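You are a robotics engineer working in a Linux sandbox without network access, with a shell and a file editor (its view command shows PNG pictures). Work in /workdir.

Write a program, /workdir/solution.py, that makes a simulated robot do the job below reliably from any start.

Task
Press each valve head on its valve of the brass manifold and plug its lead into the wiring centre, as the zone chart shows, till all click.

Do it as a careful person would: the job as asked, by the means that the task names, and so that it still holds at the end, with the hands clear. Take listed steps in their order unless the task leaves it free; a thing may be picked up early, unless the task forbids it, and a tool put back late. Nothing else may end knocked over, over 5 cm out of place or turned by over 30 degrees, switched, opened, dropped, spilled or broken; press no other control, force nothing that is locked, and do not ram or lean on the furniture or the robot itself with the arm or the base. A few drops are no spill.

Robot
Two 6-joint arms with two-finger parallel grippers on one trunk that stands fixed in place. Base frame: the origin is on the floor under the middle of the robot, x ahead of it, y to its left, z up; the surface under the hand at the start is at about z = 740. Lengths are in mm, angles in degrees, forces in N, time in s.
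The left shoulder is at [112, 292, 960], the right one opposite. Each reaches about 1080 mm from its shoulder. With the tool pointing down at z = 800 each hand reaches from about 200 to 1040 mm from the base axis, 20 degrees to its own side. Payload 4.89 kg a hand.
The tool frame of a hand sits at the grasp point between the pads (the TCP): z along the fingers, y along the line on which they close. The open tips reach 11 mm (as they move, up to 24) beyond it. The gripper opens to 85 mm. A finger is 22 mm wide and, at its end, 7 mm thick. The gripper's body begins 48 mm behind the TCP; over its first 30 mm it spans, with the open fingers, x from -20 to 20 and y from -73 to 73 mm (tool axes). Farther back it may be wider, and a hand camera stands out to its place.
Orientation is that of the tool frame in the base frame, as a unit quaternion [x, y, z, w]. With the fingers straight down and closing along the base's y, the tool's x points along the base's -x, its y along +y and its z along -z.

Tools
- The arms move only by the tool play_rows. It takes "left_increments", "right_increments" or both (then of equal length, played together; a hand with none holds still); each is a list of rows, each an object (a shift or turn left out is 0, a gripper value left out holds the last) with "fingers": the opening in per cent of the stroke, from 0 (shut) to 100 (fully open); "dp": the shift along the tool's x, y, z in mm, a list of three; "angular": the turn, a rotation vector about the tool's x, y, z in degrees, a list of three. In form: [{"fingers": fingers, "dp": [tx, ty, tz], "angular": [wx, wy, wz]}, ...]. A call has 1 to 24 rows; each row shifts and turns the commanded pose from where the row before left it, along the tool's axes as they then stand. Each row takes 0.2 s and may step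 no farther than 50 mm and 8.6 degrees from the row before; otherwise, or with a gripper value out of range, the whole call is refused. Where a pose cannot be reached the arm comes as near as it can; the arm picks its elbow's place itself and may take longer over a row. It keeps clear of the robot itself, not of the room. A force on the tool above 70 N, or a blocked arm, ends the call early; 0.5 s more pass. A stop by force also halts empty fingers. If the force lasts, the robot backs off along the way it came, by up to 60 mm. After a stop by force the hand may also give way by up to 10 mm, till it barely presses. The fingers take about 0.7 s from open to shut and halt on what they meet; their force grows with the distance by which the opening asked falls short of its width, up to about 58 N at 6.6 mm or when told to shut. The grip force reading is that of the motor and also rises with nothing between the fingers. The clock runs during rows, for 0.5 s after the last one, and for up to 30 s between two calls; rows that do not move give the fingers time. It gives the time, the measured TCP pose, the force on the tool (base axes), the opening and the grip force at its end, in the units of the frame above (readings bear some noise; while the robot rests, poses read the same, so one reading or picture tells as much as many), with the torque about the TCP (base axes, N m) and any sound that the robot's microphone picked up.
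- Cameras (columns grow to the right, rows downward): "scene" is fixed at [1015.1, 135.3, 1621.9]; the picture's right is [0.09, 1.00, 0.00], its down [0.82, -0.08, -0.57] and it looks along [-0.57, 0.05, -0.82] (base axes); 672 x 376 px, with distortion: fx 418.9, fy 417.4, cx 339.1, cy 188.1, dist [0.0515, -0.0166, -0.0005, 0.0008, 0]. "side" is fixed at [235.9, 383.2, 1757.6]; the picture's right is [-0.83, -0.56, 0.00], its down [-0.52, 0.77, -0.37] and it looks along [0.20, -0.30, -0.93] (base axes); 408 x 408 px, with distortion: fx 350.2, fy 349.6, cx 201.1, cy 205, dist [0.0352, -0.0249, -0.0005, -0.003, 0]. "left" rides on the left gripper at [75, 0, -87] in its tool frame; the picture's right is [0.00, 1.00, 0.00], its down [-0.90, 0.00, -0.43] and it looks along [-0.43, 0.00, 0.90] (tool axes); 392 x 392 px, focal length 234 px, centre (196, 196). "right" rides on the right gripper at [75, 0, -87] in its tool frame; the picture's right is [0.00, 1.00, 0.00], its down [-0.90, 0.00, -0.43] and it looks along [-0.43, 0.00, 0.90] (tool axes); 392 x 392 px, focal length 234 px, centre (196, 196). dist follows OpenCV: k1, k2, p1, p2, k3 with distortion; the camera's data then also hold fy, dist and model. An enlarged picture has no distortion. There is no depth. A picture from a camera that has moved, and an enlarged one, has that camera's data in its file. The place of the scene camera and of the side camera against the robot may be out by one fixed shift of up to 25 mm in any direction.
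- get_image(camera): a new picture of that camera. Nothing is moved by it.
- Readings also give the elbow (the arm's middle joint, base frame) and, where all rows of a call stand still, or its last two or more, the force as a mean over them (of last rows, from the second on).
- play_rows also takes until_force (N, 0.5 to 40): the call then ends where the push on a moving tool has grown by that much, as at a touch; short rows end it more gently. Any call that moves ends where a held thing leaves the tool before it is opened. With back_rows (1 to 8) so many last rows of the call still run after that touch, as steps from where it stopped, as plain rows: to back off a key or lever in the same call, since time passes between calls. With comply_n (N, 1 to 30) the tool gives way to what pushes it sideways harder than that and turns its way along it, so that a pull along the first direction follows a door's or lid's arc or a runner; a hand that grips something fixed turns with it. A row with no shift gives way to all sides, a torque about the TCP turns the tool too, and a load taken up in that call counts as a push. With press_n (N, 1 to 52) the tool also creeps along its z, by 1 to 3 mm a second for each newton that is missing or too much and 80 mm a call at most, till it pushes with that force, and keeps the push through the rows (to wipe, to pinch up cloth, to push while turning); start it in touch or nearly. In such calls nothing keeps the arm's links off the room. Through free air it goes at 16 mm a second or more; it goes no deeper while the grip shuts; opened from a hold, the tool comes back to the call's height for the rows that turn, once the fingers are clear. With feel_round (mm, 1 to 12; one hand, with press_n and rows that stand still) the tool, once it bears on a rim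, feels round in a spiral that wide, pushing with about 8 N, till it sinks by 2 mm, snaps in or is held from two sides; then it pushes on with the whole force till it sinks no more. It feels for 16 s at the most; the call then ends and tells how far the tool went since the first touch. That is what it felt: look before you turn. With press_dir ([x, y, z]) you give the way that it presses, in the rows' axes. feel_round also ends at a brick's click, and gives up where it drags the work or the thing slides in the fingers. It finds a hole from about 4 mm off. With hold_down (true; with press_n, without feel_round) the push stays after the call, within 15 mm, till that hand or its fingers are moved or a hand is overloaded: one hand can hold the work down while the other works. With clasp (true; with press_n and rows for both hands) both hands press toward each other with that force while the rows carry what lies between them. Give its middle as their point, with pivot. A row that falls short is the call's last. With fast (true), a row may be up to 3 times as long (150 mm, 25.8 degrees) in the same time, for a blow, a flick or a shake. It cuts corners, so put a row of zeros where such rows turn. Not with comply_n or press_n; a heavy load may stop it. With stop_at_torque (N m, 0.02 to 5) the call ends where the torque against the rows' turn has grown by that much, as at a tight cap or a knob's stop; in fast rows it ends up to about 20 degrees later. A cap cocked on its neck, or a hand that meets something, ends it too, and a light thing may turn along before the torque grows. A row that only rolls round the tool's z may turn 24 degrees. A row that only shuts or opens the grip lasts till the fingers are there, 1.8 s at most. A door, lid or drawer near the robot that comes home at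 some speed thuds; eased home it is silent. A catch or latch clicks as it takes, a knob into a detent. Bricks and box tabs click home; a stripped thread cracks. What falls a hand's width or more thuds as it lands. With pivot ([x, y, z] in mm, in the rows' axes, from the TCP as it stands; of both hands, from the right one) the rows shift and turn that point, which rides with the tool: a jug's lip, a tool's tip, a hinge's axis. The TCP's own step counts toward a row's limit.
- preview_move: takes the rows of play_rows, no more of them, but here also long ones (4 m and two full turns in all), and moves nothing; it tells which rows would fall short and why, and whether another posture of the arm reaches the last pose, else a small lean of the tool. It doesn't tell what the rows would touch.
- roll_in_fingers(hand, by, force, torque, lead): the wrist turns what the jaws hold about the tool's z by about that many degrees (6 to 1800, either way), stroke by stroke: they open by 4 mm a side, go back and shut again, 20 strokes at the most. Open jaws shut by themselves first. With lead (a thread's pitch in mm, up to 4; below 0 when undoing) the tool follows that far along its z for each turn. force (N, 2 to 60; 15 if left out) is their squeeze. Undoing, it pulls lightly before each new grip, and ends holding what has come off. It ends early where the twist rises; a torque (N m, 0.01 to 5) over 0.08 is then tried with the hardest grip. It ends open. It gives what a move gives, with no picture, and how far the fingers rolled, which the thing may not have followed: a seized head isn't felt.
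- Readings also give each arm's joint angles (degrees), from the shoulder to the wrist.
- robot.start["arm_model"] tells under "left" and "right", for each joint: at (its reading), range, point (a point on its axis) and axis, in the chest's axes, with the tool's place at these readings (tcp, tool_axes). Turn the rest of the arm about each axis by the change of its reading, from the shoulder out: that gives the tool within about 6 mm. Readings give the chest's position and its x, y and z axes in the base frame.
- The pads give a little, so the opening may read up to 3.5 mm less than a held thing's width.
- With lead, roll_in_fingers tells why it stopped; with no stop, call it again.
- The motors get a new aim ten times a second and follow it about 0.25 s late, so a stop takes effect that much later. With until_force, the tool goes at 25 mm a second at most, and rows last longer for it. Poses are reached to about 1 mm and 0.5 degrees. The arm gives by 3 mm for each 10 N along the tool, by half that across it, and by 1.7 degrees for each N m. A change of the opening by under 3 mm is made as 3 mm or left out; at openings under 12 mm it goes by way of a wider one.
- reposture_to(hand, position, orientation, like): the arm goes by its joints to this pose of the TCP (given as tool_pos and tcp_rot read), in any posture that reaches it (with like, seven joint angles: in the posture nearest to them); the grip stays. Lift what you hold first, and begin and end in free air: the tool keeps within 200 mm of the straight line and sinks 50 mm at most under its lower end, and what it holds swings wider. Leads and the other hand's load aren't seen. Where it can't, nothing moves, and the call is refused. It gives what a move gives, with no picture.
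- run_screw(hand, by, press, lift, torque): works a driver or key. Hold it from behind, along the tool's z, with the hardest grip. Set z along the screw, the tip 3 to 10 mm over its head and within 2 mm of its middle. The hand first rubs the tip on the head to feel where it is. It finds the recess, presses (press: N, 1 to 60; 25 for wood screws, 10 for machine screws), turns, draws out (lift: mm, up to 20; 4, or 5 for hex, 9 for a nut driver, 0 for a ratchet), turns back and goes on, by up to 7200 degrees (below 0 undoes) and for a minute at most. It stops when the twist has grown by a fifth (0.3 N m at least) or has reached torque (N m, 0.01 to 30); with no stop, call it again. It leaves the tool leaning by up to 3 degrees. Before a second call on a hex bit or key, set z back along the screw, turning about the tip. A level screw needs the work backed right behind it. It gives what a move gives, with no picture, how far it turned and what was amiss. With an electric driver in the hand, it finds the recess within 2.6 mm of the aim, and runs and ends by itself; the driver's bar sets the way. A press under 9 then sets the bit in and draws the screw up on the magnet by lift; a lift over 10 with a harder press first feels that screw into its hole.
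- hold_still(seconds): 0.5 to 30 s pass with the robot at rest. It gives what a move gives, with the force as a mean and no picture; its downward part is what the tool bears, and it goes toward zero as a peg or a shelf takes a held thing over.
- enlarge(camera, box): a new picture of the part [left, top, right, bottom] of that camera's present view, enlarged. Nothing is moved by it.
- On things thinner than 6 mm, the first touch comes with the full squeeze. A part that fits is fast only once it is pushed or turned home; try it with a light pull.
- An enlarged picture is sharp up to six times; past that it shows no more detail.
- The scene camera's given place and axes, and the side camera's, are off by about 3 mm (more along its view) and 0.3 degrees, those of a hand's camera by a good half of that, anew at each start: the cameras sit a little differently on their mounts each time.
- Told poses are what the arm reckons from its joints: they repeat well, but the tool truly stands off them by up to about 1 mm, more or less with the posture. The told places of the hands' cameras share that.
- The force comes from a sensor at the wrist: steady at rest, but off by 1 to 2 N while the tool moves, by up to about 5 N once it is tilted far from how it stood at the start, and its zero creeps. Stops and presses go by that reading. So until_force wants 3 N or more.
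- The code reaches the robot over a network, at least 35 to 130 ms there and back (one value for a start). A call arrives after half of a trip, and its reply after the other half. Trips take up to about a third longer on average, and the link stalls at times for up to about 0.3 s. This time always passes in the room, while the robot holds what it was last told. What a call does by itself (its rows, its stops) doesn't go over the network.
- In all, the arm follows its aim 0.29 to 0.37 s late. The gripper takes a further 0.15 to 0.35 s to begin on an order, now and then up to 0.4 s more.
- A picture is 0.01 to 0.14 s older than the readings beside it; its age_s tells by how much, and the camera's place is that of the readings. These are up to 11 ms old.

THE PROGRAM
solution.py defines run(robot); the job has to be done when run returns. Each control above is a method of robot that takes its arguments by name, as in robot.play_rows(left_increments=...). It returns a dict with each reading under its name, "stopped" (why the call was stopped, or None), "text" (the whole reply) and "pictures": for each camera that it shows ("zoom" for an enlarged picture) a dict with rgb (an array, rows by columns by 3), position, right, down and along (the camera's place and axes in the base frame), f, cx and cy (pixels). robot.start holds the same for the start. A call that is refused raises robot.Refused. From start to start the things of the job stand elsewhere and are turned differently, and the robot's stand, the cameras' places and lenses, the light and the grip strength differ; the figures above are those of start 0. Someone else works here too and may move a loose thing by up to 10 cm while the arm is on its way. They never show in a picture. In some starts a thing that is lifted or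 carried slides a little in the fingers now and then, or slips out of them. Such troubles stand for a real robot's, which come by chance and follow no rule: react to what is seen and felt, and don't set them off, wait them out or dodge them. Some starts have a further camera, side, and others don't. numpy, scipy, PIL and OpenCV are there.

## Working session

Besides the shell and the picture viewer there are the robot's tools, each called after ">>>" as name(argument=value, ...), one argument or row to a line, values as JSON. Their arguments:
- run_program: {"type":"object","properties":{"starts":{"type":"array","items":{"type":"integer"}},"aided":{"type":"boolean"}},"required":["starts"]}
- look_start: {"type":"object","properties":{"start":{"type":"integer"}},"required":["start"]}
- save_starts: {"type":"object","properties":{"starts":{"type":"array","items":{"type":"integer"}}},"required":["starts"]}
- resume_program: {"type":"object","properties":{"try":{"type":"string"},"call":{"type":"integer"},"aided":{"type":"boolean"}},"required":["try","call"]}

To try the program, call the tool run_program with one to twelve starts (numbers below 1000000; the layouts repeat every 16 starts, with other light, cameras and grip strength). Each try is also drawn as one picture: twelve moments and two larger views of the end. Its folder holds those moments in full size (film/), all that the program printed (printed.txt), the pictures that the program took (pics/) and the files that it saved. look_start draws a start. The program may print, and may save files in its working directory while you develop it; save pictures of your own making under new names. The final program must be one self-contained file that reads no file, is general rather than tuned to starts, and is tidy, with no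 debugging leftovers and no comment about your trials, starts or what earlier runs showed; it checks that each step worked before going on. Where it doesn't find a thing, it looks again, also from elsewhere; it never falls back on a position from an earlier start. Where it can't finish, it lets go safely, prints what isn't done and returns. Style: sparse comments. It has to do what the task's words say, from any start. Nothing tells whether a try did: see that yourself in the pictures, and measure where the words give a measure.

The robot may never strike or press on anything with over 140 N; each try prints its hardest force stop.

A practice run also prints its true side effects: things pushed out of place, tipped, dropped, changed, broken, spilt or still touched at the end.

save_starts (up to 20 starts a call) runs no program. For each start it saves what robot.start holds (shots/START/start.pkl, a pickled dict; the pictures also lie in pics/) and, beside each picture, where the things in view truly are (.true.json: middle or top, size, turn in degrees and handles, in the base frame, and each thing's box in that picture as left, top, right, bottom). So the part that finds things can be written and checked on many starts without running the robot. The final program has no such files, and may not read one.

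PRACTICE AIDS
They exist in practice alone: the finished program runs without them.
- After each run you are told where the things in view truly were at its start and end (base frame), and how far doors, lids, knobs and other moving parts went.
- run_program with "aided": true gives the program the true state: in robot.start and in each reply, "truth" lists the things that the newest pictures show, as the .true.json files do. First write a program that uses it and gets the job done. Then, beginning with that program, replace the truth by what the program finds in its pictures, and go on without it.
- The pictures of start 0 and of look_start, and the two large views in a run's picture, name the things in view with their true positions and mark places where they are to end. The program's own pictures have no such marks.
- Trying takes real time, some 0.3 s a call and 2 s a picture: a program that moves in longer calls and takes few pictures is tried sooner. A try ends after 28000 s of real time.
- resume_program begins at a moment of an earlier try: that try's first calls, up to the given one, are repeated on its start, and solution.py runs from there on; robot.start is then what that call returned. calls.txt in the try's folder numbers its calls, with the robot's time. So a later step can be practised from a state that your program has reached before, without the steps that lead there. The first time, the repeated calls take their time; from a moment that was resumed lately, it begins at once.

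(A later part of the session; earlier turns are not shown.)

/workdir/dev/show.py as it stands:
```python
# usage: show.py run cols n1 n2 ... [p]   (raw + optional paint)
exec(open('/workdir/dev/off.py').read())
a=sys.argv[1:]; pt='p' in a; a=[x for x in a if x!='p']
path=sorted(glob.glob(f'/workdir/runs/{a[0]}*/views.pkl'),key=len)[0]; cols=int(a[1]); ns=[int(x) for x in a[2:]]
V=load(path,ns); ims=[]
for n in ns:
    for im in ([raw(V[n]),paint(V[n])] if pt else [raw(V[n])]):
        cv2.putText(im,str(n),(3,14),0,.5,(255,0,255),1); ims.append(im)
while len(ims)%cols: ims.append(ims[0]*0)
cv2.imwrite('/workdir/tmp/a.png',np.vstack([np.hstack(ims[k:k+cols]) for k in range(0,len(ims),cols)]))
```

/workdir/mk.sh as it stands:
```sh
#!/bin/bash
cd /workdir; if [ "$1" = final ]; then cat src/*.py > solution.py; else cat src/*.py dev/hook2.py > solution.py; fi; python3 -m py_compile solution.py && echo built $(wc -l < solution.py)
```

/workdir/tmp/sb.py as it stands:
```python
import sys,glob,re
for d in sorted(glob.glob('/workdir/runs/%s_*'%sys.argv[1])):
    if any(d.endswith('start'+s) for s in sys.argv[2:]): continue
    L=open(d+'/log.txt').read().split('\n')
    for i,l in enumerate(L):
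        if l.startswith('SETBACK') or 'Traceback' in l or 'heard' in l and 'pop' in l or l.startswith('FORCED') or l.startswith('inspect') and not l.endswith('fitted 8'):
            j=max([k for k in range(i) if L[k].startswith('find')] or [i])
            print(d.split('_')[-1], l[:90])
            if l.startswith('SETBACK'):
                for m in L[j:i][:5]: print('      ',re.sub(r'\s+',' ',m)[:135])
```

```bash
cd /workdir && cut -c1-175 runs/022_start51/log.txt | grep -v "^FIX" | head -70
```

```text
__init__ @0 v0 [675.8, 150.2, 740.0, 650.7, -200.7, 740.0, 933.7, 136.3, 879.0, 336.6000000000007, 0.01, 0.01, 9.5, 3.9]
survey @57 v18 gp [509 197 748] t90; bp [580 150 748] t90 m0.39; yp [590  79 748] t93 
======== @57 v18 plug yellow
find @66 v21 yellow plug [588.7  79.2 748. ] tilt 90 ax -105 ex 0 m 0.90 err [ 0.7 -0.8  0. ] T90/165.0 
run @67 v21 [570.6  83.9 770.3] left lay cost 106 open 46 tilt 40->0 goal [526.6  44.8 748. ]
sight_hold @77 v23 d [-0.   0.4  0.3] ang -0.0 c 0.65 w 28.0 | nominal err [ 0.   0.3 -0.8] T91/-91.0 | seen err [ 0.   0.8 -0.5] T 
   stop @79 row 12 (left hand): touch [ 0.7 -0.2  1.1]
find @91 v26 yellow plug [538.6 -17.9 748. ] tilt 90 ax -81 ex 0 m 0.84 err [ 1.6 -0.9  0. ] T90/-171.0 
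run @92 v26 [536.1  -2.7 772.1] left fit cost 13 open 34 tilt 30->30 goal [ 636.7 -175.7  784.4]
sight_hold @102 v28 d [0.4 0.  0.7] ang -0.0 c 0.60 w 16.0 | nominal err [ 0.9  0.4 -0.6] T90/-90.0 | seen err [1.2 0.4 0.1] T90/ 
   heard @115 snap [-17.1   4.9   1.4]
press @117 v28 True off [ 0.2  0.3 -0.2] F [-24.9   7.8   1.4] 
survey @134 v32 gp [512 188 748] t90; bp [579 146 748] t90 
======== @134 v32 plug blue
find @144 v35 blue plug [576.9 146.5 748. ] tilt 90 ax -24 ex 0 m 0.84 err [ 0.9 -0.5  0. ] T90/-115.0 
run @145 v35 [562.8 152.8 772.1] left fit cost 116 open 34 tilt 30->30 goal [ 636.7 -275.7  784.4]
   stop @149 row 12 (left hand): touch [-0.7 -0.1  3.6]
SETBACK @152 v36 something is in the way of the blue plug
survey @166 v40 gp [512 189 748] t90; bp [582 144 748] t90 
======== @166 v40 plug blue
find @180 v46 blue plug [581.4 143.9 748. ] tilt 90 ax -27 ex 0 m 0.88 err [ 1.4 -0.1  0. ] T90/-117.0 
run @181 v46 [466.4 181.7 766.5] left tow cost 143 open 18 tilt 0->0 goal [390.6  10.9 785. ]
   stop @184 row 5 (left hand): touch [-0.4 -0.6  0.6]
grip @186 v46 w 3.2 z 764.3 
survey @205 v50 gp [508 168 748] t90; bp [518  21 748] t90 m0.29 
======== @205 v50 plug blue
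find @219 v56 blue plug [517.6  20.5 748. ] tilt 90 ax -43 ex 0 m 0.74 err [ 0.6 -0.5  0. ] T90/-132.0 
run @220 v56 [506.3  31.  772.1] left fit cost 148 open 34 tilt 30->30 goal [ 636.7 -275.7  784.4]
   stop @224 row 12 (left hand): touch [-0.6  0.6  4. ]
SETBACK @227 v57 something is in the way of the blue plug
survey @240 v61 gp [508 168 748] t90; bp [527  18 736] t95 ![522.0, 23.0, 748.0] m0.44 
======== @240 v61 plug blue
find @253 v67 blue plug [523.1  22.3 748. ] tilt 90 ax -42 ex 0 m 0.79 err [ 1.1 -0.7  0. ] T90/-132.0 
run @254 v67 [475.4  59.2 766.5] left tow cost 160 open 18 tilt 0->0 goal [478.8 -90.5 785. ]
   stop @257 row 5 (left hand): touch [-1.2  0.3  1.7]
grip @259 v67 w 2.8 z 764.3 
survey @277 v71 gp [510 155 748] t90; bp [ 520 -111  748] t90 
======== @277 v71 plug blue
find @289 v77 blue plug [ 520.7 -111.1  751.2] tilt 107 ax -59 ex -81 m 0.82 err [ 1.7 -1.1 -0.8] T75/-150.0 
run @290 v77 [ 518.7 -112.4  772.6] right lay cost 79 open 34 tilt 8->12 goal [516.6 -95.2 748. ]
sight_hold @301 v79 d [0. 0. 0.] ang -3.1 c 0.62 w 16.0 | nominal err [ 1.5  0.7 -0. ] T92/-80.0 | seen err [ 1.6  0.7 -0. ] T 
   stop @303 row 12 (right hand): touch [-0.8  0.5 -1.1]
find @321 v85 blue plug [518.2 -92.7 750.4] tilt 104 ax -31 ex -48 m 0.81 err [ 1.2  0.3 -0.6] T76/-121.0 
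run @322 v85 [509.4 -89.7 777.4] left fit cost 86 open 34 tilt 16->30 goal [ 636.7 -275.7  784.4]
sight_hold @332 v87 d [0.4 0.  0.8] ang 0.7 c 0.60 w 16.4 | nominal err [ 1.6 -0.  -0.4] T91/-91.0 | seen err [ 2.  -0.   0.5] T 
   heard @346 snap [-19.6   7.3   1.2]
press @347 v87 True off [ 0.9  0.8 -0.6] F [-24.5   8.3   1.4] 
survey @365 v91 gp [546 108 748] t90 
======== @365 v91 plug green
find @375 v94 green plug [545. 109. 748.] tilt 90 ax -57 ex 0 m 0.85 err [1. 0. 0.] T90/33.0 
run @376 v94 [536.7 122.  772.1] left fit cost 13 open 34 tilt 30->30 goal [ 636.7 -225.7  784.4]
sight_hold @386 v96 d [0.5 0.  0.9] ang 1.4 c 0.57 w 16.0 | nominal err [ 0.3  0.5 -0.6] T90/89.0 | seen err [0.7 0.5 0.3] T90/ 
   heard @399 snap [-16.6   5.6   1.2]
press @401 v96 True off [-0.3  0.4 -0.2] F [-26.7   7.6   2. ] 
inspect @419 v100 fitted 8 
calls 420 views 100
```

```bash
cd /workdir && ./mk.sh && cp -r src tmp/src_v20
```

```text
built 1987
```

>>> run_program(
  starts=[59,60,61,62,64,65,67,68,69,74,79,83],
)

```text
start 59: the program ran to its end; ended at 1614 s after 836 calls; force stops 0; side effects: none; picture: runs/023_start59/film.png
truly, at the start (base frame, mm): green valve lead middle [455.0, 118.0, 745.0]; green valve head middle [373.0, 2.0, 761.0], turned 109.0 degrees; green zone plug middle [414.0, 79.0, 748.0], turned -169.0 degrees; red valve lead middle [484.0, -303.0, 746.0]; red valve head middle [573.0, -150.0, 761.0], turned 167.0 degrees; red zone plug middle [510.0, -184.0, 748.0], turned 0.0 degrees; blue valve lead middle [417.0, -237.0, 745.0]; blue valve head middle [407.0, -83.0, 762.0], turned -50.0 degrees; blue zone plug middle [357.0, -100.0, 748.0], turned -1.0 degrees; yellow valve lead middle [562.0, 83.0, 757.0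]; yellow valve head middle [490.0, -6.0, 761.0], turned -94.0 degrees; yellow zone plug middle [502.0, 60.0, 748.0], turned 170.0 degrees; zone chart middle [854.0, 25.0, 876.0], turned -104.0 degrees
truly, at the end (base frame, mm): green valve lead middle [545.0, -114.0, 804.0]; green valve head middle [625.0, 143.0, 856.0], turned -56.0 degrees; green zone plug middle [586.0, -325.0, 784.0], turned -104.0 degrees; red valve lead middle [529.0, -130.0, 789.0]; red valve head middle [625.0, 81.0, 856.0], turned -75.0 degrees; red zone plug middle [585.0, -225.0, 783.0], turned -90.0 degrees; blue valve lead middle [537.0, -179.0, 775.0]; blue valve head middle [625.0, 19.0, 856.0], turned -59.0 degrees; blue zone plug middle [586.0, -375.0, 784.0], turned -90.0 degrees; yellow valve lead middle [523.0, -132.0, 779.0]; yellow valve head middle [625.0, -43.0, 856.0], turned -91.0 degrees; yellow zone plug middle [586.0, -275.0, 784.0], turned -90.0 degrees
Trying again: a lead lies between the yellow plug and its socket
Trying again: a lead lies between the red plug and its socket
All heads and plugs have clicked home.

start 60: the program ran to its end; ended at 1104 s after 665 calls; force stops 0; side effects: none; picture: runs/023_start60/film.png
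truly, at the start (base frame, mm): green valve lead middle [304.0, 111.0, 711.0]; green valve head middle [331.0, 20.0, 762.0], turned -147.0 degrees; green zone plug middle [413.0, 44.0, 748.0], turned -175.0 degrees; red valve lead middle [456.0, -243.0, 744.0]; red valve head middle [523.0, -122.0, 761.0], turned 122.0 degrees; red zone plug middle [477.0, -154.0, 748.0], turned 13.0 degrees; blue valve lead middle [363.0, -246.0, 744.0]; blue valve head middle [355.0, -72.0, 761.0], turned 135.0 degrees; blue zone plug middle [403.0, -134.0, 748.0], turned -7.0 degrees; yellow valve lead middle [571.0, 83.0, 762.0]; yellow valve head middle [502.0, 31.0, 761.0], turned -90.0 degrees; yellow zone plug middle [499.0, 105.0, 748.0], turned 170.0 degrees; zone chart middle [849.0, 22.0, 876.0], turned -90.0 degrees
truly, at the end (base frame, mm): green valve lead middle [506.0, -53.0, 789.0]; green valve head middle [625.0, 193.0, 856.0], turned -54.0 degrees; green zone plug middle [586.0, -275.0, 784.0], turned -90.0 degrees; red valve lead middle [487.0, -71.0, 774.0]; red valve head middle [625.0, 131.0, 856.0], turned -74.0 degrees; red zone plug middle [586.0, -175.0, 784.0], turned -90.0 degrees; blue valve lead middle [481.0, -128.0, 772.0]; blue valve head middle [625.0, 69.0, 856.0], turned -58.0 degrees; blue zone plug middle [586.0, -325.0, 784.0], turned -91.0 degrees; yellow valve lead middle [517.0, -81.0, 778.0]; yellow valve head middle [625.0, 7.0, 856.0], turned -88.0 degrees; yellow zone plug middle [586.0, -225.0, 784.0], turned -90.0 degrees
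All heads and plugs have clicked home.

start 61: the program ran to its end; ended at 1092 s after 631 calls; force stops 0; side effects: none; picture: runs/023_start61/film.png
truly, at the start (base frame, mm): green valve lead middle [348.0, 390.0, 743.0]; green valve head middle [363.0, 215.0, 766.0], turned -167.0 degrees; green zone plug middle [411.0, 236.0, 748.0], turned -167.0 degrees; red valve lead middle [550.0, 46.0, 765.0]; red valve head middle [563.0, -65.0, 762.0], turned 52.0 degrees; red zone plug middle [510.0, -34.0, 748.0], turned 0.0 degrees; blue valve lead middle [297.0, -110.0, 710.0]; blue valve head middle [407.0, 9.0, 761.0], turned -30.0 degrees; blue zone plug middle [421.0, -96.0, 748.0], turned -33.0 degrees; yellow valve lead middle [526.0, 243.0, 748.0]; yellow valve head middle [509.0, 64.0, 761.0], turned -158.0 degrees; yellow zone plug middle [469.0, 124.0, 748.0], turned -164.0 degrees; zone chart middle [801.0, -33.0, 876.0], turned -88.0 degrees
truly, at the end (base frame, mm): green valve lead middle [519.0, 49.0, 783.0]; green valve head middle [625.0, 293.0, 856.0], turned -55.0 degrees; green zone plug middle [586.0, -175.0, 784.0], turned -90.0 degrees; red valve lead middle [536.0, 93.0, 768.0]; red valve head middle [625.0, 231.0, 856.0], turned -77.0 degrees; red zone plug middle [586.0, -75.0, 784.0], turned 85.0 degrees; blue valve lead middle [478.0, -33.0, 775.0]; blue valve head middle [625.0, 169.0, 856.0], turned -60.0 degrees; blue zone plug middle [586.0, -225.0, 784.0], turned -90.0 degrees; yellow valve lead middle [525.0, 16.0, 769.0]; yellow valve head middle [625.0, 107.0, 856.0], turned -91.0 degrees; yellow zone plug middle [586.0, -125.0, 784.0], turned -90.0 degrees
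All heads and plugs have clicked home.

start 62: the program ran to its end; ended at 1223 s after 695 calls; force stops 0; side effects: none; picture: runs/023_start62/film.png
truly, at the start (base frame, mm): green valve lead middle [344.0, 176.0, 703.0]; green valve head middle [392.0, 111.0, 762.0], turned -135.0 degrees; green zone plug middle [475.0, 152.0, 748.0], turned -149.0 degrees; red valve lead middle [557.0, -199.0, 746.0]; red valve head middle [579.0, -17.0, 761.0], turned 117.0 degrees; red zone plug middle [597.0, -113.0, 748.0], turned 24.0 degrees; blue valve lead middle [389.0, -237.0, 744.0]; blue valve head middle [421.0, -62.0, 761.0], turned 138.0 degrees; blue zone plug middle [440.0, -191.0, 748.0], turned -32.0 degrees; yellow valve lead middle [509.0, 192.0, 744.0]; yellow valve head middle [443.0, 20.0, 761.0], turned -76.0 degrees; yellow zone plug middle [553.0, 74.0, 748.0], turned 175.0 degrees
truly, at the end (base frame, mm): green valve lead middle [554.0, -9.0, 785.0]; green valve head middle [675.0, 243.0, 856.0], turned -56.0 degrees; green zone plug middle [635.0, -225.0, 783.0], turned 151.0 degrees; red valve lead middle [566.0, 46.0, 775.0]; red valve head middle [675.0, 181.0, 856.0], turned -77.0 degrees; red zone plug middle [636.0, -125.0, 784.0], turned -90.0 degrees; blue valve lead middle [537.0, -103.0, 769.0]; blue valve head middle [675.0, 119.0, 856.0], turned -58.0 degrees; blue zone plug middle [636.0, -275.0, 784.0], turned -90.0 degrees; yellow valve lead middle [534.0, -30.0, 767.0]; yellow valve head middle [675.0, 57.0, 856.0], turned -89.0 degrees; yellow zone plug middle [636.0, -175.0, 784.0], turned -90.0 degrees
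All heads and plugs have clicked home.

start 64: the program ran to its end; ended at 1279 s after 727 calls; force stops 0; side effects: none; picture: runs/023_start64/film.png
truly, at the start (base frame, mm): green valve lead middle [416.0, 373.0, 745.0]; green valve head middle [392.0, 198.0, 761.0], turned 1.0 degrees; green zone plug middle [349.0, 294.0, 748.0], turned 159.0 degrees; red valve lead middle [454.0, -135.0, 744.0]; red valve head middle [532.0, -9.0, 761.0], turned 158.0 degrees; red zone plug middle [487.0, 7.0, 748.0], turned -2.0 degrees; blue valve lead middle [298.0, -46.0, 727.0]; blue valve head middle [409.0, 109.0, 762.0], turned -21.0 degrees; blue zone plug middle [374.0, 18.0, 748.0], turned -28.0 degrees; yellow valve lead middle [434.0, 231.0, 745.0]; yellow valve head middle [315.0, 101.0, 762.0], turned 114.0 degrees; yellow zone plug middle [517.0, 166.0, 748.0], turned 175.0 degrees; zone chart middle [855.0, 201.0, 876.0], turned -84.0 degrees
truly, at the end (base frame, mm): green valve lead middle [557.0, 87.0, 798.0]; green valve head middle [625.0, 343.0, 856.0], turned -53.0 degrees; green zone plug middle [586.0, -125.0, 784.0], turned 90.0 degrees; red valve lead middle [492.0, 103.0, 772.0]; red valve head middle [625.0, 281.0, 856.0], turned -75.0 degrees; red zone plug middle [586.0, -25.0, 784.0], turned -90.0 degrees; blue valve lead middle [518.0, -6.0, 784.0]; blue valve head middle [625.0, 219.0, 856.0], turned -67.0 degrees; blue zone plug middle [586.0, -175.0, 784.0], turned -143.0 degrees; yellow valve lead middle [483.0, 49.0, 786.0]; yellow valve head middle [625.0, 157.0, 856.0], turned -88.0 degrees; yellow zone plug middle [586.0, -75.0, 784.0], turned -90.0 degrees
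Trying again: the red head slipped
All heads and plugs have clicked home.

start 65: the program ran to its end; ended at 1187 s after 712 calls; force stops 0; side effects: none; picture: runs/023_start65/film.png
truly, at the start (base frame, mm): green valve lead middle [612.0, 32.0, 753.0]; green valve head middle [674.0, -91.0, 761.0], turned -166.0 degrees; green zone plug middle [513.0, 106.0, 748.0], turned 180.0 degrees; red valve lead middle [511.0, -119.0, 744.0]; red valve head middle [446.0, 53.0, 761.0], turned 176.0 degrees; red zone plug middle [545.0, -64.0, 748.0], turned -11.0 degrees; blue valve lead middle [477.0, -260.0, 744.0]; blue valve head middle [425.0, -75.0, 761.0], turned -85.0 degrees; blue zone plug middle [499.0, -114.0, 748.0], turned -6.0 degrees; yellow valve lead middle [628.0, 304.0, 743.0]; yellow valve head middle [572.0, 138.0, 766.0], turned 170.0 degrees; yellow zone plug middle [624.0, 138.0, 748.0], turned 170.0 degrees; zone chart middle [926.0, -59.0, 876.0], turned -91.0 degrees
truly, at the end (base frame, mm): green valve lead middle [638.0, 3.0, 793.0]; green valve head middle [725.0, 243.0, 856.0], turned -57.0 degrees; green zone plug middle [686.0, -225.0, 784.0], turned -90.0 degrees; red valve lead middle [639.0, -20.0, 775.0]; red valve head middle [725.0, 181.0, 856.0], turned -76.0 degrees; red zone plug middle [686.0, -125.0, 784.0], turned -90.0 degrees; blue valve lead middle [588.0, -94.0, 776.0]; blue valve head middle [725.0, 119.0, 856.0], turned -60.0 degrees; blue zone plug middle [686.0, -275.0, 784.0], turned -90.0 degrees; yellow valve lead middle [583.0, -48.0, 773.0]; yellow valve head middle [725.0, 57.0, 856.0], turned -91.0 degrees; yellow zone plug middle [686.0, -175.0, 784.0], turned -90.0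 degrees
All heads and plugs have clicked home.

start 67: the program ran to its end; ended at 2246 s after 1338 calls; force stops 0; side effects: none; picture: runs/023_start67/film.png
truly, at the start (base frame, mm): green valve lead middle [451.0, 16.0, 760.0]; green valve head middle [494.0, -131.0, 766.0], turned 124.0 degrees; green zone plug middle [458.0, 84.0, 748.0], turned 180.0 degrees; red valve lead middle [569.0, -172.0, 747.0]; red valve head middle [604.0, -62.0, 761.0], turned -169.0 degrees; red zone plug middle [559.0, -79.0, 748.0], turned -8.0 degrees; blue valve lead middle [425.0, -213.0, 744.0]; blue valve head middle [346.0, -60.0, 761.0], turned -29.0 degrees; blue zone plug middle [440.0, -88.0, 748.0], turned -1.0 degrees; yellow valve lead middle [509.0, 227.0, 749.0]; yellow valve head middle [390.0, 66.0, 761.0], turned -166.0 degrees; yellow zone plug middle [566.0, 88.0, 748.0], turned 172.0 degrees
truly, at the end (base frame, mm): green valve lead middle [592.0, -19.0, 799.0]; green valve head middle [675.0, 243.0, 856.0], turned -58.0 degrees; green zone plug middle [636.0, -225.0, 784.0], turned -90.0 degrees; red valve lead middle [552.0, -28.0, 770.0]; red valve head middle [675.0, 181.0, 856.0], turned -77.0 degrees; red zone plug middle [636.0, -125.0, 784.0], turned -90.0 degrees; blue valve lead middle [549.0, -97.0, 776.0]; blue valve head middle [675.0, 119.0, 856.0], turned -53.0 degrees; blue zone plug middle [636.0, -275.0, 784.0], turned -91.0 degrees; yellow valve lead middle [531.0, -95.0, 770.0]; yellow valve head middle [675.0, 57.0, 856.0], turned -91.0 degrees; yellow zone plug middle [636.0, -175.0, 784.0], turned -90.0 degrees
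Trying again: the blue head slipped
Trying again: the blue head slipped
Trying again: the green head slipped
Trying again: a lead lies between the yellow plug and its socket
Trying again: the fingers did not close cleanly on the yellow plug
Trying again: the yellow plug does not go home
Trying again: the green plug has slid too far in the fingers
Trying again: the green plug does not go home
All heads and plugs have clicked home.

start 68: the program ran to its end; ended at 1832 s after 1022 calls; force stops 0; side effects: none; picture: runs/023_start68/film.png
truly, at the start (base frame, mm): green valve lead middle [495.0, 274.0, 743.0]; green valve head middle [380.0, 142.0, 766.0], turned 147.0 degrees; green zone plug middle [428.0, 122.0, 748.0], turned 147.0 degrees; red valve lead middle [449.0, -174.0, 744.0]; red valve head middle [573.0, -92.0, 761.0], turned 92.0 degrees; red zone plug middle [510.0, -134.0, 748.0], turned 0.0 degrees; blue valve lead middle [307.0, -97.0, 727.0]; blue valve head middle [422.0, -74.0, 761.0], turned -103.0 degrees; blue zone plug middle [389.0, -142.0, 748.0], turned -17.0 degrees; yellow valve lead middle [559.0, 130.0, 770.0]; yellow valve head middle [496.0, -21.0, 762.0], turned 4.0 degrees; yellow zone plug middle [505.0, 64.0, 748.0], turned -177.0 degrees; zone chart middle [809.0, -104.0, 876.0], turned -98.0 degrees
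truly, at the end (base frame, mm): green valve lead middle [527.0, -50.0, 793.0]; green valve head middle [625.0, 193.0, 856.0], turned -54.0 degrees; green zone plug middle [586.0, -275.0, 784.0], turned -90.0 degrees; red valve lead middle [501.0, -84.0, 778.0]; red valve head middle [625.0, 131.0, 856.0], turned -78.0 degrees; red zone plug middle [586.0, -175.0, 784.0], turned -89.0 degrees; blue valve lead middle [514.0, -100.0, 772.0]; blue valve head middle [625.0, 69.0, 856.0], turned -61.0 degrees; blue zone plug middle [586.0, -325.0, 784.0], turned -90.0 degrees; yellow valve lead middle [505.0, -149.0, 781.0]; yellow valve head middle [625.0, 7.0, 856.0], turned -93.0 degrees; yellow zone plug middle [586.0, -225.0, 784.0], turned 90.0 degrees
Trying again: something is in the way of the red head
Trying again: something is in the way of the red head
Trying again: something is in the way of the red head
Trying again: the red head is held back
Trying again: the fingers did not close cleanly on the blue head
Trying again: a lead lies between the yellow plug and its socket
All heads and plugs have clicked home.

start 69: the program ran to its end; ended at 1351 s after 803 calls; force stops 0; side effects: none; picture: runs/023_start69/film.png
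truly, at the start (base frame, mm): green valve lead middle [395.0, 187.0, 748.0]; green valve head middle [418.0, 14.0, 761.0], turned -163.0 degrees; green zone plug middle [429.0, 94.0, 748.0], turned -176.0 degrees; red valve lead middle [435.0, -158.0, 745.0]; red valve head middle [503.0, -51.0, 761.0], turned 96.0 degrees; red zone plug middle [523.0, -128.0, 748.0], turned 20.0 degrees; blue valve lead middle [361.0, -231.0, 744.0]; blue valve head middle [328.0, -55.0, 761.0], turned -119.0 degrees; blue zone plug middle [425.0, -72.0, 748.0], turned -19.0 degrees; yellow valve lead middle [441.0, 221.0, 745.0]; yellow valve head middle [316.0, 67.0, 761.0], turned 75.0 degrees; yellow zone plug middle [519.0, 56.0, 748.0], turned 160.0 degrees; zone chart middle [835.0, -35.0, 876.0], turned -84.0 degrees
truly, at the end (base frame, mm): green valve lead middle [527.0, -1.0, 785.0]; green valve head middle [625.0, 243.0, 856.0], turned -55.0 degrees; green zone plug middle [586.0, -225.0, 784.0], turned -90.0 degrees; red valve lead middle [495.0, 7.0, 764.0]; red valve head middle [625.0, 181.0, 856.0], turned -74.0 degrees; red zone plug middle [586.0, -125.0, 784.0], turned -90.0 degrees; blue valve lead middle [483.0, -80.0, 768.0]; blue valve head middle [625.0, 119.0, 856.0], turned -61.0 degrees; blue zone plug middle [586.0, -275.0, 784.0], turned -91.0 degrees; yellow valve lead middle [478.0, -36.0, 764.0]; yellow valve head middle [625.0, 57.0, 856.0], turned -89.0 degrees; yellow zone plug middle [585.0, -175.0, 783.0], turned -91.0 degrees
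Trying again: the blue plug is held back
All heads and plugs have clicked home.

start 74: the program ran to its end; ended at 1266 s after 728 calls; force stops 0; side effects: none; picture: runs/023_start74/film.png
truly, at the start (base frame, mm): green valve lead middle [266.0, 173.0, 744.0]; green valve head middle [339.0, 26.0, 761.0], turned 12.0 degrees; green zone plug middle [327.0, 126.0, 748.0], turned 169.0 degrees; red valve lead middle [383.0, -245.0, 744.0]; red valve head middle [472.0, -129.0, 761.0], turned 171.0 degrees; red zone plug middle [410.0, -84.0, 748.0], turned 0.0 degrees; blue valve lead middle [358.0, -125.0, 751.0]; blue valve head middle [237.0, -66.0, 761.0], turned 59.0 degrees; blue zone plug middle [317.0, -111.0, 748.0], turned -2.0 degrees; yellow valve lead middle [331.0, 212.0, 747.0]; yellow valve head middle [248.0, 56.0, 762.0], turned 173.0 degrees; yellow zone plug middle [394.0, 162.0, 748.0], turned -162.0 degrees; zone chart middle [691.0, 0.0, 876.0], turned -91.0 degrees
truly, at the end (base frame, mm): green valve lead middle [427.0, 1.0, 797.0]; green valve head middle [525.0, 243.0, 856.0], turned -56.0 degrees; green zone plug middle [486.0, -225.0, 784.0], turned -90.0 degrees; red valve lead middle [368.0, 2.0, 768.0]; red valve head middle [525.0, 181.0, 856.0], turned -75.0 degrees; red zone plug middle [485.0, -125.0, 784.0], turned -90.0 degrees; blue valve lead middle [390.0, -95.0, 777.0]; blue valve head middle [525.0, 119.0, 856.0], turned -59.0 degrees; blue zone plug middle [486.0, -275.0, 784.0], turned -90.0 degrees; yellow valve lead middle [412.0, -60.0, 777.0]; yellow valve head middle [525.0, 57.0, 856.0], turned -119.0 degrees; yellow zone plug middle [486.0, -175.0, 784.0], turned -91.0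 degrees
Trying again: the green head is no longer where it was
All heads and plugs have clicked home.

start 79: the program ran to its end; ended at 1169 s after 666 calls; force stops 0; side effects: none; picture: runs/023_start79/film.png
truly, at the start (base frame, mm): green valve lead middle [536.0, 39.0, 756.0]; green valve head middle [395.0, -39.0, 762.0], turned 99.0 degrees; green zone plug middle [492.0, 89.0, 748.0], turned 175.0 degrees; red valve lead middle [434.0, 6.0, 748.0]; red valve head middle [360.0, 62.0, 761.0], turned 95.0 degrees; red zone plug middle [521.0, -113.0, 748.0], turned -13.0 degrees; blue valve lead middle [574.0, -222.0, 750.0]; blue valve head middle [602.0, -66.0, 761.0], turned -10.0 degrees; blue zone plug middle [461.0, -121.0, 748.0], turned -13.0 degrees; yellow valve lead middle [492.0, 177.0, 746.0]; yellow valve head middle [497.0, 21.0, 761.0], turned 0.0 degrees; yellow zone plug middle [551.0, 120.0, 748.0], turned -170.0 degrees
truly, at the end (base frame, mm): green valve lead middle [588.0, -8.0, 789.0]; green valve head middle [675.0, 243.0, 856.0], turned -54.0 degrees; green zone plug middle [636.0, -225.0, 784.0], turned -90.0 degrees; red valve lead middle [591.0, 50.0, 772.0]; red valve head middle [675.0, 181.0, 856.0], turned -74.0 degrees; red zone plug middle [636.0, -125.0, 784.0], turned -90.0 degrees; blue valve lead middle [585.0, -118.0, 785.0]; blue valve head middle [675.0, 119.0, 856.0], turned -63.0 degrees; blue zone plug middle [636.0, -275.0, 784.0], turned -90.0 degrees; yellow valve lead middle [579.0, 15.0, 783.0]; yellow valve head middle [675.0, 57.0, 856.0], turned -91.0 degrees; yellow zone plug middle [636.0, -175.0, 784.0], turned -91.0 degrees
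All heads and plugs have clicked home.

start 83: the program ran to its end; ended at 1502 s after 828 calls; force stops 0; side effects: none; picture: runs/023_start83/film.png
truly, at the start (base frame, mm): green valve lead middle [451.0, 16.0, 760.0]; green valve head middle [494.0, -131.0, 766.0], turned 124.0 degrees; green zone plug middle [458.0, 84.0, 748.0], turned 180.0 degrees; red valve lead middle [569.0, -172.0, 747.0]; red valve head middle [604.0, -62.0, 761.0], turned -169.0 degrees; red zone plug middle [559.0, -79.0, 748.0], turned -8.0 degrees; blue valve lead middle [425.0, -213.0, 744.0]; blue valve head middle [346.0, -60.0, 761.0], turned -29.0 degrees; blue zone plug middle [440.0, -88.0, 748.0], turned -1.0 degrees; yellow valve lead middle [509.0, 227.0, 749.0]; yellow valve head middle [390.0, 66.0, 761.0], turned -166.0 degrees; yellow zone plug middle [566.0, 88.0, 748.0], turned 172.0 degrees; zone chart middle [926.0, 136.0, 876.0], turned -82.0 degrees
truly, at the end (base frame, mm): green valve lead middle [607.0, -8.0, 806.0]; green valve head middle [675.0, 243.0, 856.0], turned -60.0 degrees; green zone plug middle [636.0, -225.0, 785.0], turned -90.0 degrees; red valve lead middle [579.0, -53.0, 789.0]; red valve head middle [675.0, 181.0, 856.0], turned -75.0 degrees; red zone plug middle [635.0, -125.0, 785.0], turned -89.0 degrees; blue valve lead middle [558.0, -103.0, 771.0]; blue valve head middle [675.0, 119.0, 856.0], turned -58.0 degrees; blue zone plug middle [636.0, -275.0, 784.0], turned -91.0 degrees; yellow valve lead middle [556.0, -81.0, 780.0]; yellow valve head middle [675.0, 57.0, 856.0], turned -91.0 degrees; yellow zone plug middle [636.0, -175.0, 784.0], turned 90.0 degrees
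Trying again: the fingers did not close cleanly on the yellow plug
All heads and plugs have clicked home.
```

```bash
cd /workdir; ls -la runs/023_start67/views.pkl; python3 tmp/sb.py 023 | grep -v "inspect.*fitted 8" | cut -c1-170
```

```text
-rw-r--r-- 1 agent agent 17084220 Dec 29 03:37 runs/023_start67/views.pkl
start59 SETBACK @496 v103 a lead lies between the yellow plug and its socket
       find @479 v101 yellow plug [502.5 61.1 748. ] tilt 90 ax -102 ex 0 m 0.89 
       run @480 v101 [505.8 76.2 772.1] left fit cost 116 open 34 tilt 30->30 goal [ 585.4 -275. 784.4]
       sight_hold @490 v103 d [0. 0. 0.1] ang -0.8 c 0.63 w 16.0 | nominal | seen 
       socket_crossed @490 v103 YES 
        stop @493 row 8 (left hand): touch [-0.2 1.2 0.6]
start59 SETBACK @536 v112 a lead lies between the red plug and its socket
       find @518 v110 red plug [ 357.3 -126. 748. ] tilt 90 ax 153 ex 0 m 0.90 
       run @519 v110 [ 377. -136.2 771. ] right fit cost 131 open 34 tilt 42->42 goal [ 585.4 -225. 784.4]
       sight_hold @529 v112 d [0.2 0. 0.7] ang 0.5 c 0.59 w 16.5 | nominal | seen 
       socket_crossed @529 v112 YES 
        stop @533 row 8 (right hand): touch [-3.2 0.9 1.7]
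start64 SETBACK @281 v63 the red head slipped
       find @269 v62 red head [521.4 -94.4 766. ] tilt 0 ax 0 ex 127 m 0.93 
       run @270 v62 [521.4 -94.4 785. ] left fit cost 2 open 61 tilt 0->0 goal [625.6 281.3 856. ]
       way @277 v63 z 1010 for 240 
        stop @278 row 4 (left hand): the held thing left the tool [-0.2 0.6 -0.3]
start67 SETBACK @119 v34 the blue head slipped
       find @109 v33 blue head [345.3 -60.2 761.3] tilt 90 ax -121 ex -31 m 0.91 
       run @110 v33 [337.9 -72.7 770.8] left stand cost 124 open 61 tilt 30->60 goal [518.7 175.3 766. ]
        stop @116 row 3 (left hand): the held thing left the tool [-1.3 -0.2 -0.3]
start67 SETBACK @266 v67 the blue head slipped
       find @256 v66 blue head [484.7 245.4 766. ] tilt 0 ax 0 ex -64 m 0.90 
       run @257 v66 [484.7 245.4 785. ] left fit cost 2 open 61 tilt 0->0 goal [674.3 119.1 856. ]
       way @262 v67 z 920 for 150 
        stop @263 row 2 (left hand): the held thing left the tool [-0.4 -0.1 -0.2]
start67 SETBACK @483 v109 the green head slipped
       find @471 v108 green head [518.1 5.9 766. ] tilt 0 ax 0 ex 148 m 0.88 
       run @472 v108 [518.1 5.9 785. ] left fit cost 2 open 61 tilt 0->0 goal [674.2 243.1 856. ]
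       way @479 v109 z 1010 for 240 
        stop @480 row 3 (left hand): the held thing left the tool [-0.4 -0.2 0. ]
start67 SETBACK @696 v151 a lead lies between the yellow plug and its socket
       find @678 v149 yellow plug [573.5 82.7 748. ] tilt 90 ax -77 ex 0 m 0.90 
       run @679 v149 [568.4 104.3 771. ] left fit cost 121 open 34 tilt 42->42 goal [ 634.3 -174.5 784.4]
       sight_hold @689 v151 d [0.2 0. 0.7] ang -0.3 c 0.62 w 16.0 | nominal | seen 
       socket_crossed @689 v151 YES 
        stop @693 row 8 (left hand): touch [ 0.5 -1.4 0.5]
start67 SETBACK @731 v162 the fingers did not close cleanly on the yellow plug
       find @722 v161 yellow plug [580.5 77.2 752.5] tilt 96 ax -61 ex 16 m 0.82 
       run @723 v161 [579.5 99.3 775.6] left fit cost 105 open 25 tilt 42->42 goal [ 634.3 -174.5 784.4]
       grip @728 v162 w 1.5 z 775.0 
start67 SETBACK @883 v194 the yellow plug does not go home
       find @824 v190 yellow plug [464.8 78. 749.5] tilt 91 ax -37 ex 50 m 0.84 
       run @825 v190 [457. 92.6 772.9] left fit cost 101 open 25 tilt 33->30 goal [ 634.3 -174.5 784.4]
       sight_hold @835 v192 d [0.2 0. 0.5] ang -0.9 c 0.59 w 16.0 | nominal | seen 
       press @861 v192 False off [ 8.2 -1.1 1.1] F [-57. 6.2 6.1] 
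       sight_hold @864 v193 d [-1.4 -0. -2.7] ang 1.3 c 0.57 w 16.0 | nominal | seen 
start67 SETBACK @1130 v241 the green plug has slid too far in the fingers
       find @1078 v237 green plug [504.8 -68.7 751.4] tilt 84 ax -13 ex 112 m 0.81 
       run @1079 v237 [488.2 -61.4 773.5] left fit cost 119 open 34 tilt 37->30 goal [ 634.4 -224.5 784.4]
       sight_hold @1089 v239 d [-0.2 -0. -0.4] ang 0.2 c 0.57 w 16.0 | nominal | seen 
       press @1099 v239 False off [-8. -0.3 0.9] F [-22.5 3.7 1.4] 
       sight_hold @1102 v240 d [-0.6 -0. -1.3] ang 0.6 c 0.59 w 16.0 | nominal | seen 
start67 SETBACK @1268 v263 the green plug does not go home
       find @1185 v259 green plug [ 517.9 -132.1 748. ] tilt 90 ax -37 ex 0 m 0.78 
       run @1186 v259 [ 512.6 -128.2 771.6] left fit cost 83 open 34 tilt 12->12 goal [ 634.4 -224.5 784.4]
       sight_hold @1196 v261 d [-0. -0. -0.] ang 4.2 c 0.59 w 16.0 | nominal | seen 
       press @1219 v261 False off [ 2.7 -0.7 -0.1] F [-58. 9.3 7.2] 
       sight_hold @1222 v262 d [-0.8 -0. -0.9] ang 2.6 c 0.61 w 16.0 | nominal | seen 
start68 SETBACK @197 v48 something is in the way of the red head
       find @189 v47 red head [572.6 -92. 761.3] tilt 90 ax 2 ex 92 m 0.88 
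       run @190 v47 [572.6 -92. 766.3] right lay cost 269 open 70 tilt 0->0 goal [439.2 25.2 761.3]
        stop @194 row 12 (right hand): touch [-0.6 0.2 1.2]
start68 SETBACK @307 v73 something is in the way of the red head
       find @299 v72 red head [572.4 -91.8 761.3] tilt 90 ax 2 ex 92 m 0.84 
       run @300 v72 [572.4 -91.8 766.3] right lay cost 293 open 70 tilt 0->0 goal [429.2 15.2 761.3]
        stop @304 row 12 (right hand): touch [-0.8 0.7 2.2]
start68 SETBACK @393 v93 something is in the way of the red head
       find @384 v92 red head [572.9 -92. 761.3] tilt 90 ax 2 ex 92 m 0.89 
       run @385 v92 [572.9 -93.3 766.1] right lay cost 335 open 61 tilt 15->0 goal [429.2 15.2 761.3]
        stop @390 row 12 (right hand): touch [-2.1 1. 2.1]
start68    heard @465 pop [0.5 0.3 0.2]
start68 SETBACK @472 v114 the red head is held back
       find @455 v113 red head [417.8 19.5 761.3] tilt 90 ax 3 ex 93 m 0.86 
       run @456 v113 [435.5 20.5 771.6] left stand cost 156 open 61 tilt 20->70 goal [439.2 -24.8 766. ]
       way @463 v114 z 960 for 190 
        stop @465 row 14 (left hand): touch [0.5 0.3 0.2]
        heard @465 pop [0.5 0.3 0.2]
start68 inspect @478 v116 fitted 2 
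start68 SETBACK @514 v127 the fingers did not close cleanly on the blue head
       find @504 v126 blue head [458.3 -35.6 761.3] tilt 90 ax 10 ex 100 m 0.76 
       run @505 v126 [472.1 -33.2 772.3] left lay cost 202 open 61 tilt 0->0 goal [469.2 -54.8 761.3]
start68 SETBACK @810 v193 a lead lies between the yellow plug and its socket
       find @792 v191 yellow plug [484.4 61.1 748. ] tilt 90 ax -74 ex 0 m 0.81 
       run @793 v191 [478.2 82.4 771. ] left fit cost 113 open 25 tilt 42->42 goal [ 585. -224.6 784.4]
       sight_hold @803 v193 d [ 0.3 -0. 1.3] ang -6.1 c 0.60 w 15.9 | nominal | seen 
       socket_crossed @803 v193 YES 
        stop @807 row 8 (left hand): touch [-0.8 -1.4 -1.9]
start69 SETBACK @608 v118 the blue plug is held back
       find @595 v117 blue plug [ 488.9 -151.8 748. ] tilt 90 ax -4 ex 0 m 0.82 
       run @596 v117 [ 473.6 -150.6 772.1] left fit cost 113 open 34 tilt 30->30 goal [ 584.9 -276.2 784.4]
        stop @602 row 4 (left hand): touch [ 2.8 -0.8 -0.4]
        stop @605 row 8 (left hand): touch [-1.2 -1.3 3.6]
start74 SETBACK @413 v86 the green head is no longer where it was
       find @405 v85 green head [361.8 36.3 766. ] tilt 0 ax 0 ex -180 m 0.91 
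       run @406 v85 [361.8 36.3 785. ] left fit cost 2 open 61 tilt 0->0 goal [524. 243.2 856. ]
start83 SETBACK @614 v123 the fingers did not close cleanly on the yellow plug
       find @605 v122 yellow plug [ 595.8 -163.3 748. ] tilt 90 ax -33 ex 0 m 0.89 
       run @606 v122 [ 579.3 -152.8 768. ] left fit cost 124 open 34 tilt 42->42 goal [ 633.5 -174.1 784.4]
       grip @611 v123 w 2.8 z 767.0 
```

```bash
cd /workdir && grep -v "^survey\|^FIX" runs/023_start67/log.txt | awk '/@824/{f=1} f' | cut -c1-130 | grep -v "^find\|^run\|touch" | head -60; python3 dev/show.py 023_start67 4 191 192 193 238 239 240 260 261
```

```text
sight_hold @835 v192 d [0.2 0.  0.5] ang -0.9 c 0.59 w 16.0 | nominal  | seen  
press @861 v192 False off [ 8.2 -1.1  1.1] F [-57.    6.2   6.1] 
sight_hold @864 v193 d [-1.4 -0.  -2.7] ang 1.3 c 0.57 w 16.0 | nominal  | seen  
   stop @868 row 3 (left hand): it sank and bears again, or is held from two sides [-3.9 -1.4 -0.6]
press @868 v193 False off [ 7.  -0.9  2.1] F [-3.9 -1.4 -0.6] 
sight_hold @871 v194 d [-0.3  0.  -0.5] ang 0.3 c 0.57 w 16.0 | nominal  | seen  
   stop @875 row 3 (left hand): it sank and bears again, or is held from two sides [-3.6 -1.5 -0.8]
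press @875 v194 False off [ 7.2 -0.6  2.3] F [-3.6 -1.5 -0.8] 
SETBACK @883 v194 the yellow plug does not go home
======== @897 v198 plug yellow
way @917 v205 z 960 for 190 
sight_hold @922 v206 d [0. 0. 0.] ang 0.0 c 0.59 w 16.0 | nominal  | seen  
way @946 v213 z 960 for 190 
sight_hold @951 v214 d [ 0. -0.  0.] ang -7.9 c 0.59 w 16.0 | nominal  | seen  
   heard @964 snap [-15.8   1.    3.6]
press @966 v214 True off [ 1.1 -0.2  0.4] F [-24.1   3.4   3.7] 
======== @983 v218 plug blue
grip @997 v221 w 2.5 z 786.3 
======== @1015 v225 plug blue
sight_hold @1035 v230 d [-0.1 -0.  -0.3] ang -2.3 c 0.59 w 16.0 | nominal  | seen  
   heard @1050 snap [-21.4   1.7   0.8]
press @1051 v230 True off [ 1.2 -0.7  0.3] F [-25.5   4.8   1.3] 
======== @1068 v234 plug green
sight_hold @1089 v239 d [-0.2 -0.  -0.4] ang 0.2 c 0.57 w 16.0 | nominal  | seen  
press @1099 v239 False off [-8.  -0.3  0.9] F [-22.5   3.7   1.4] 
sight_hold @1102 v240 d [-0.6 -0.  -1.3] ang 0.6 c 0.59 w 16.0 | nominal  | seen  
   stop @1106 row 3 (left hand): it sank and bears again, or is held from two sides [-5.1 -0.2  0.8]
press @1120 v240 False off [10.6 -2.4  8.4] F [-36.8   6.7   7.1] 
sight_hold @1123 v241 d [-3.1  0.1 -5.4] ang 1.2 c 0.54 w 16.0 | nominal  | seen  
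SETBACK @1130 v241 the green plug has slid too far in the fingers
======== @1143 v245 plug green
sight_hold @1168 v253 d [ 0.  -0.1  0.1] ang -0.0 c 0.71 w 28.0 | nominal  | seen  
sight_hold @1196 v261 d [-0. -0. -0.] ang 4.2 c 0.59 w 16.0 | nominal  | seen  
press @1219 v261 False off [ 2.7 -0.7 -0.1] F [-58.    9.3   7.2] 
sight_hold @1222 v262 d [-0.8 -0.  -0.9] ang 2.6 c 0.61 w 16.0 | nominal  | seen  
   stop @1226 row 3 (left hand): it sank and bears again, or is held from two sides [-3.5 -0.7 -0.2]
press @1240 v262 False off [ 7.4 -1.3  3.4] F [-57.7  10.4   9.9] 
sight_hold @1243 v263 d [-2.5  0.  -2. ] ang 1.8 c 0.60 w 16.0 | nominal  | seen  
   stop @1247 row 3 (left hand): it sank and bears again, or is held from two sides [-3.7 -0.6  2. ]
press @1260 v263 False off [ 7.1 -2.   0.7] F [-58.2  11.1   9.6] 
SETBACK @1268 v263 the green plug does not go home
======== @1282 v267 plug green
sight_hold @1305 v275 d [0.2 0.  0.2] ang -3.1 c 0.61 w 16.0 | nominal  | seen  
   heard @1319 snap [-16.7  -1.5   0.7]
press @1320 v275 True off [ 1.6 -0.2 -1.4] F [-21.2  -2.1   2.1] 
inspect @1337 v279 fitted 8 
calls 1338 views 279
```

View /workdir/tmp/a.png

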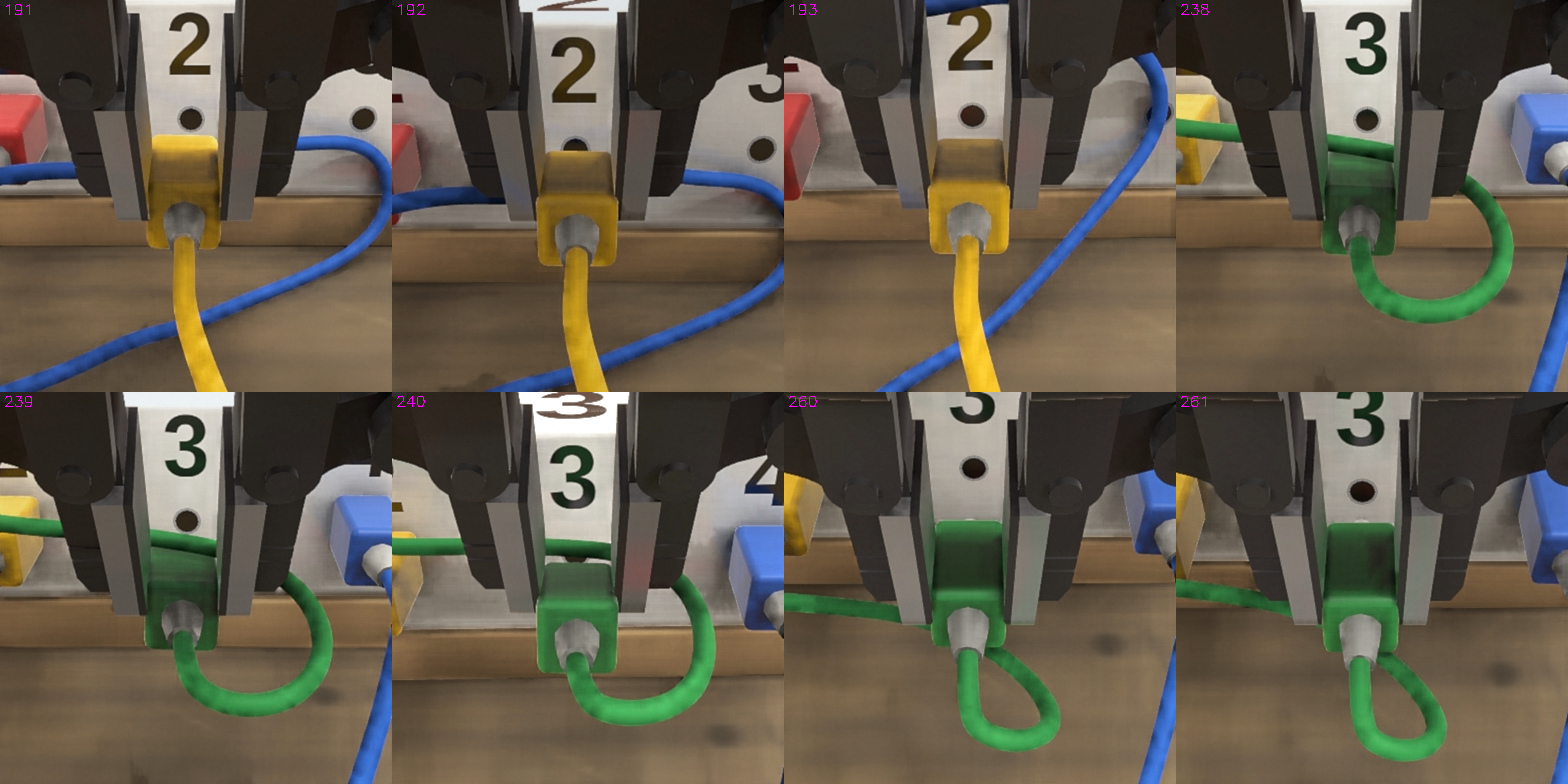

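```bash
cd /workdir && grep -v "^survey\|^FIX" runs/023_start68/log.txt | awk '/@393 v93/{f=1} f' | cut -c1-150 | head -32; python3 dev/show.py 023_start68 4 44 45 46 47 109 110 112 113
```

```text
SETBACK @393 v93 something is in the way of the red head
======== @406 v97 head red
find @419 v103 red head [572.6 -91.8 761.3] tilt 90 ax 2 ex 92 m 0.87  
run @420 v103 [501.  -55.5 766.5] right tow cost 347 open 18 tilt 0->0 goal [348.2  50.1 785. ]
   stop @423 row 5 (right hand): touch [-0.7  0.5  0.7]
grip @425 v103 w 3.3 z 764.4 
======== @443 v107 head red
find @455 v113 red head [417.8  19.5 761.3] tilt 90 ax 3 ex 93 m 0.86  
run @456 v113 [435.5  20.5 771.6] left stand cost 156 open 61 tilt 20->70 goal [439.2 -24.8 766. ]
way @463 v114 z 960 for 190 
   stop @465 row 14 (left hand): touch [0.5 0.3 0.2]
   heard @465 pop [0.5 0.3 0.2]
   stop @469 row 8 (left hand): touch [ 0.8 -1.2  0.5]
SETBACK @472 v114 the red head is held back
inspect @478 v116 fitted 2 
======== @491 v120 head blue
find @504 v126 blue head [458.3 -35.6 761.3] tilt 90 ax 10 ex 100 m 0.76  
run @505 v126 [472.1 -33.2 772.3] left lay cost 202 open 61 tilt 0->0 goal [469.2 -54.8 761.3]
SETBACK @514 v127 the fingers did not close cleanly on the blue head
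======== @527 v131 head blue
find @539 v137 blue head [457.3 -36.8 761.3] tilt 90 ax 3 ex 93 m 0.85  
run @540 v137 [466.3 -36.4 772.3] right lay cost 234 open 61 tilt 0->0 goal [479.2 -44.8 761.3]
sight_hold @550 v139 d [-0.  -1.2  2. ] ang -3.2 c 0.61 w 42.5 | nominal  | seen  
   stop @552 row 12 (right hand): touch [ 0.8 -0.1  0.3]
find @568 v145 blue head [497.3 -46.1 761.3] tilt 90 ax 84 ex 174 m 0.81  
run @569 v145 [499.5 -25.2 769.7] left stand cost 213 open 52 tilt 40->50 goal [479.2 -44.8 766. ]
sight_hold @579 v147 d [ 0.   0.8 -6.2] ang 0.6 c 0.72 w 42.2 | nominal  | seen  
   stop @581 row 12 (left hand): touch [0.1 0.4 1.7]
find @596 v153 blue head [478.8 -45.5 766. ] tilt 0 ax 0 ex -56 m 0.86  
run @597 v153 [478.8 -45.5 785. ] left fit cost 39 open 61 tilt 0->0 goal [624.9  68.9 856. ]
way @603 v154 z 1100 for 330 
sight_hold @608 v155 d [-0.  -0.6 -0.5] ang 0.5 c 0.75 w 42.2 | nominal  | seen  
```

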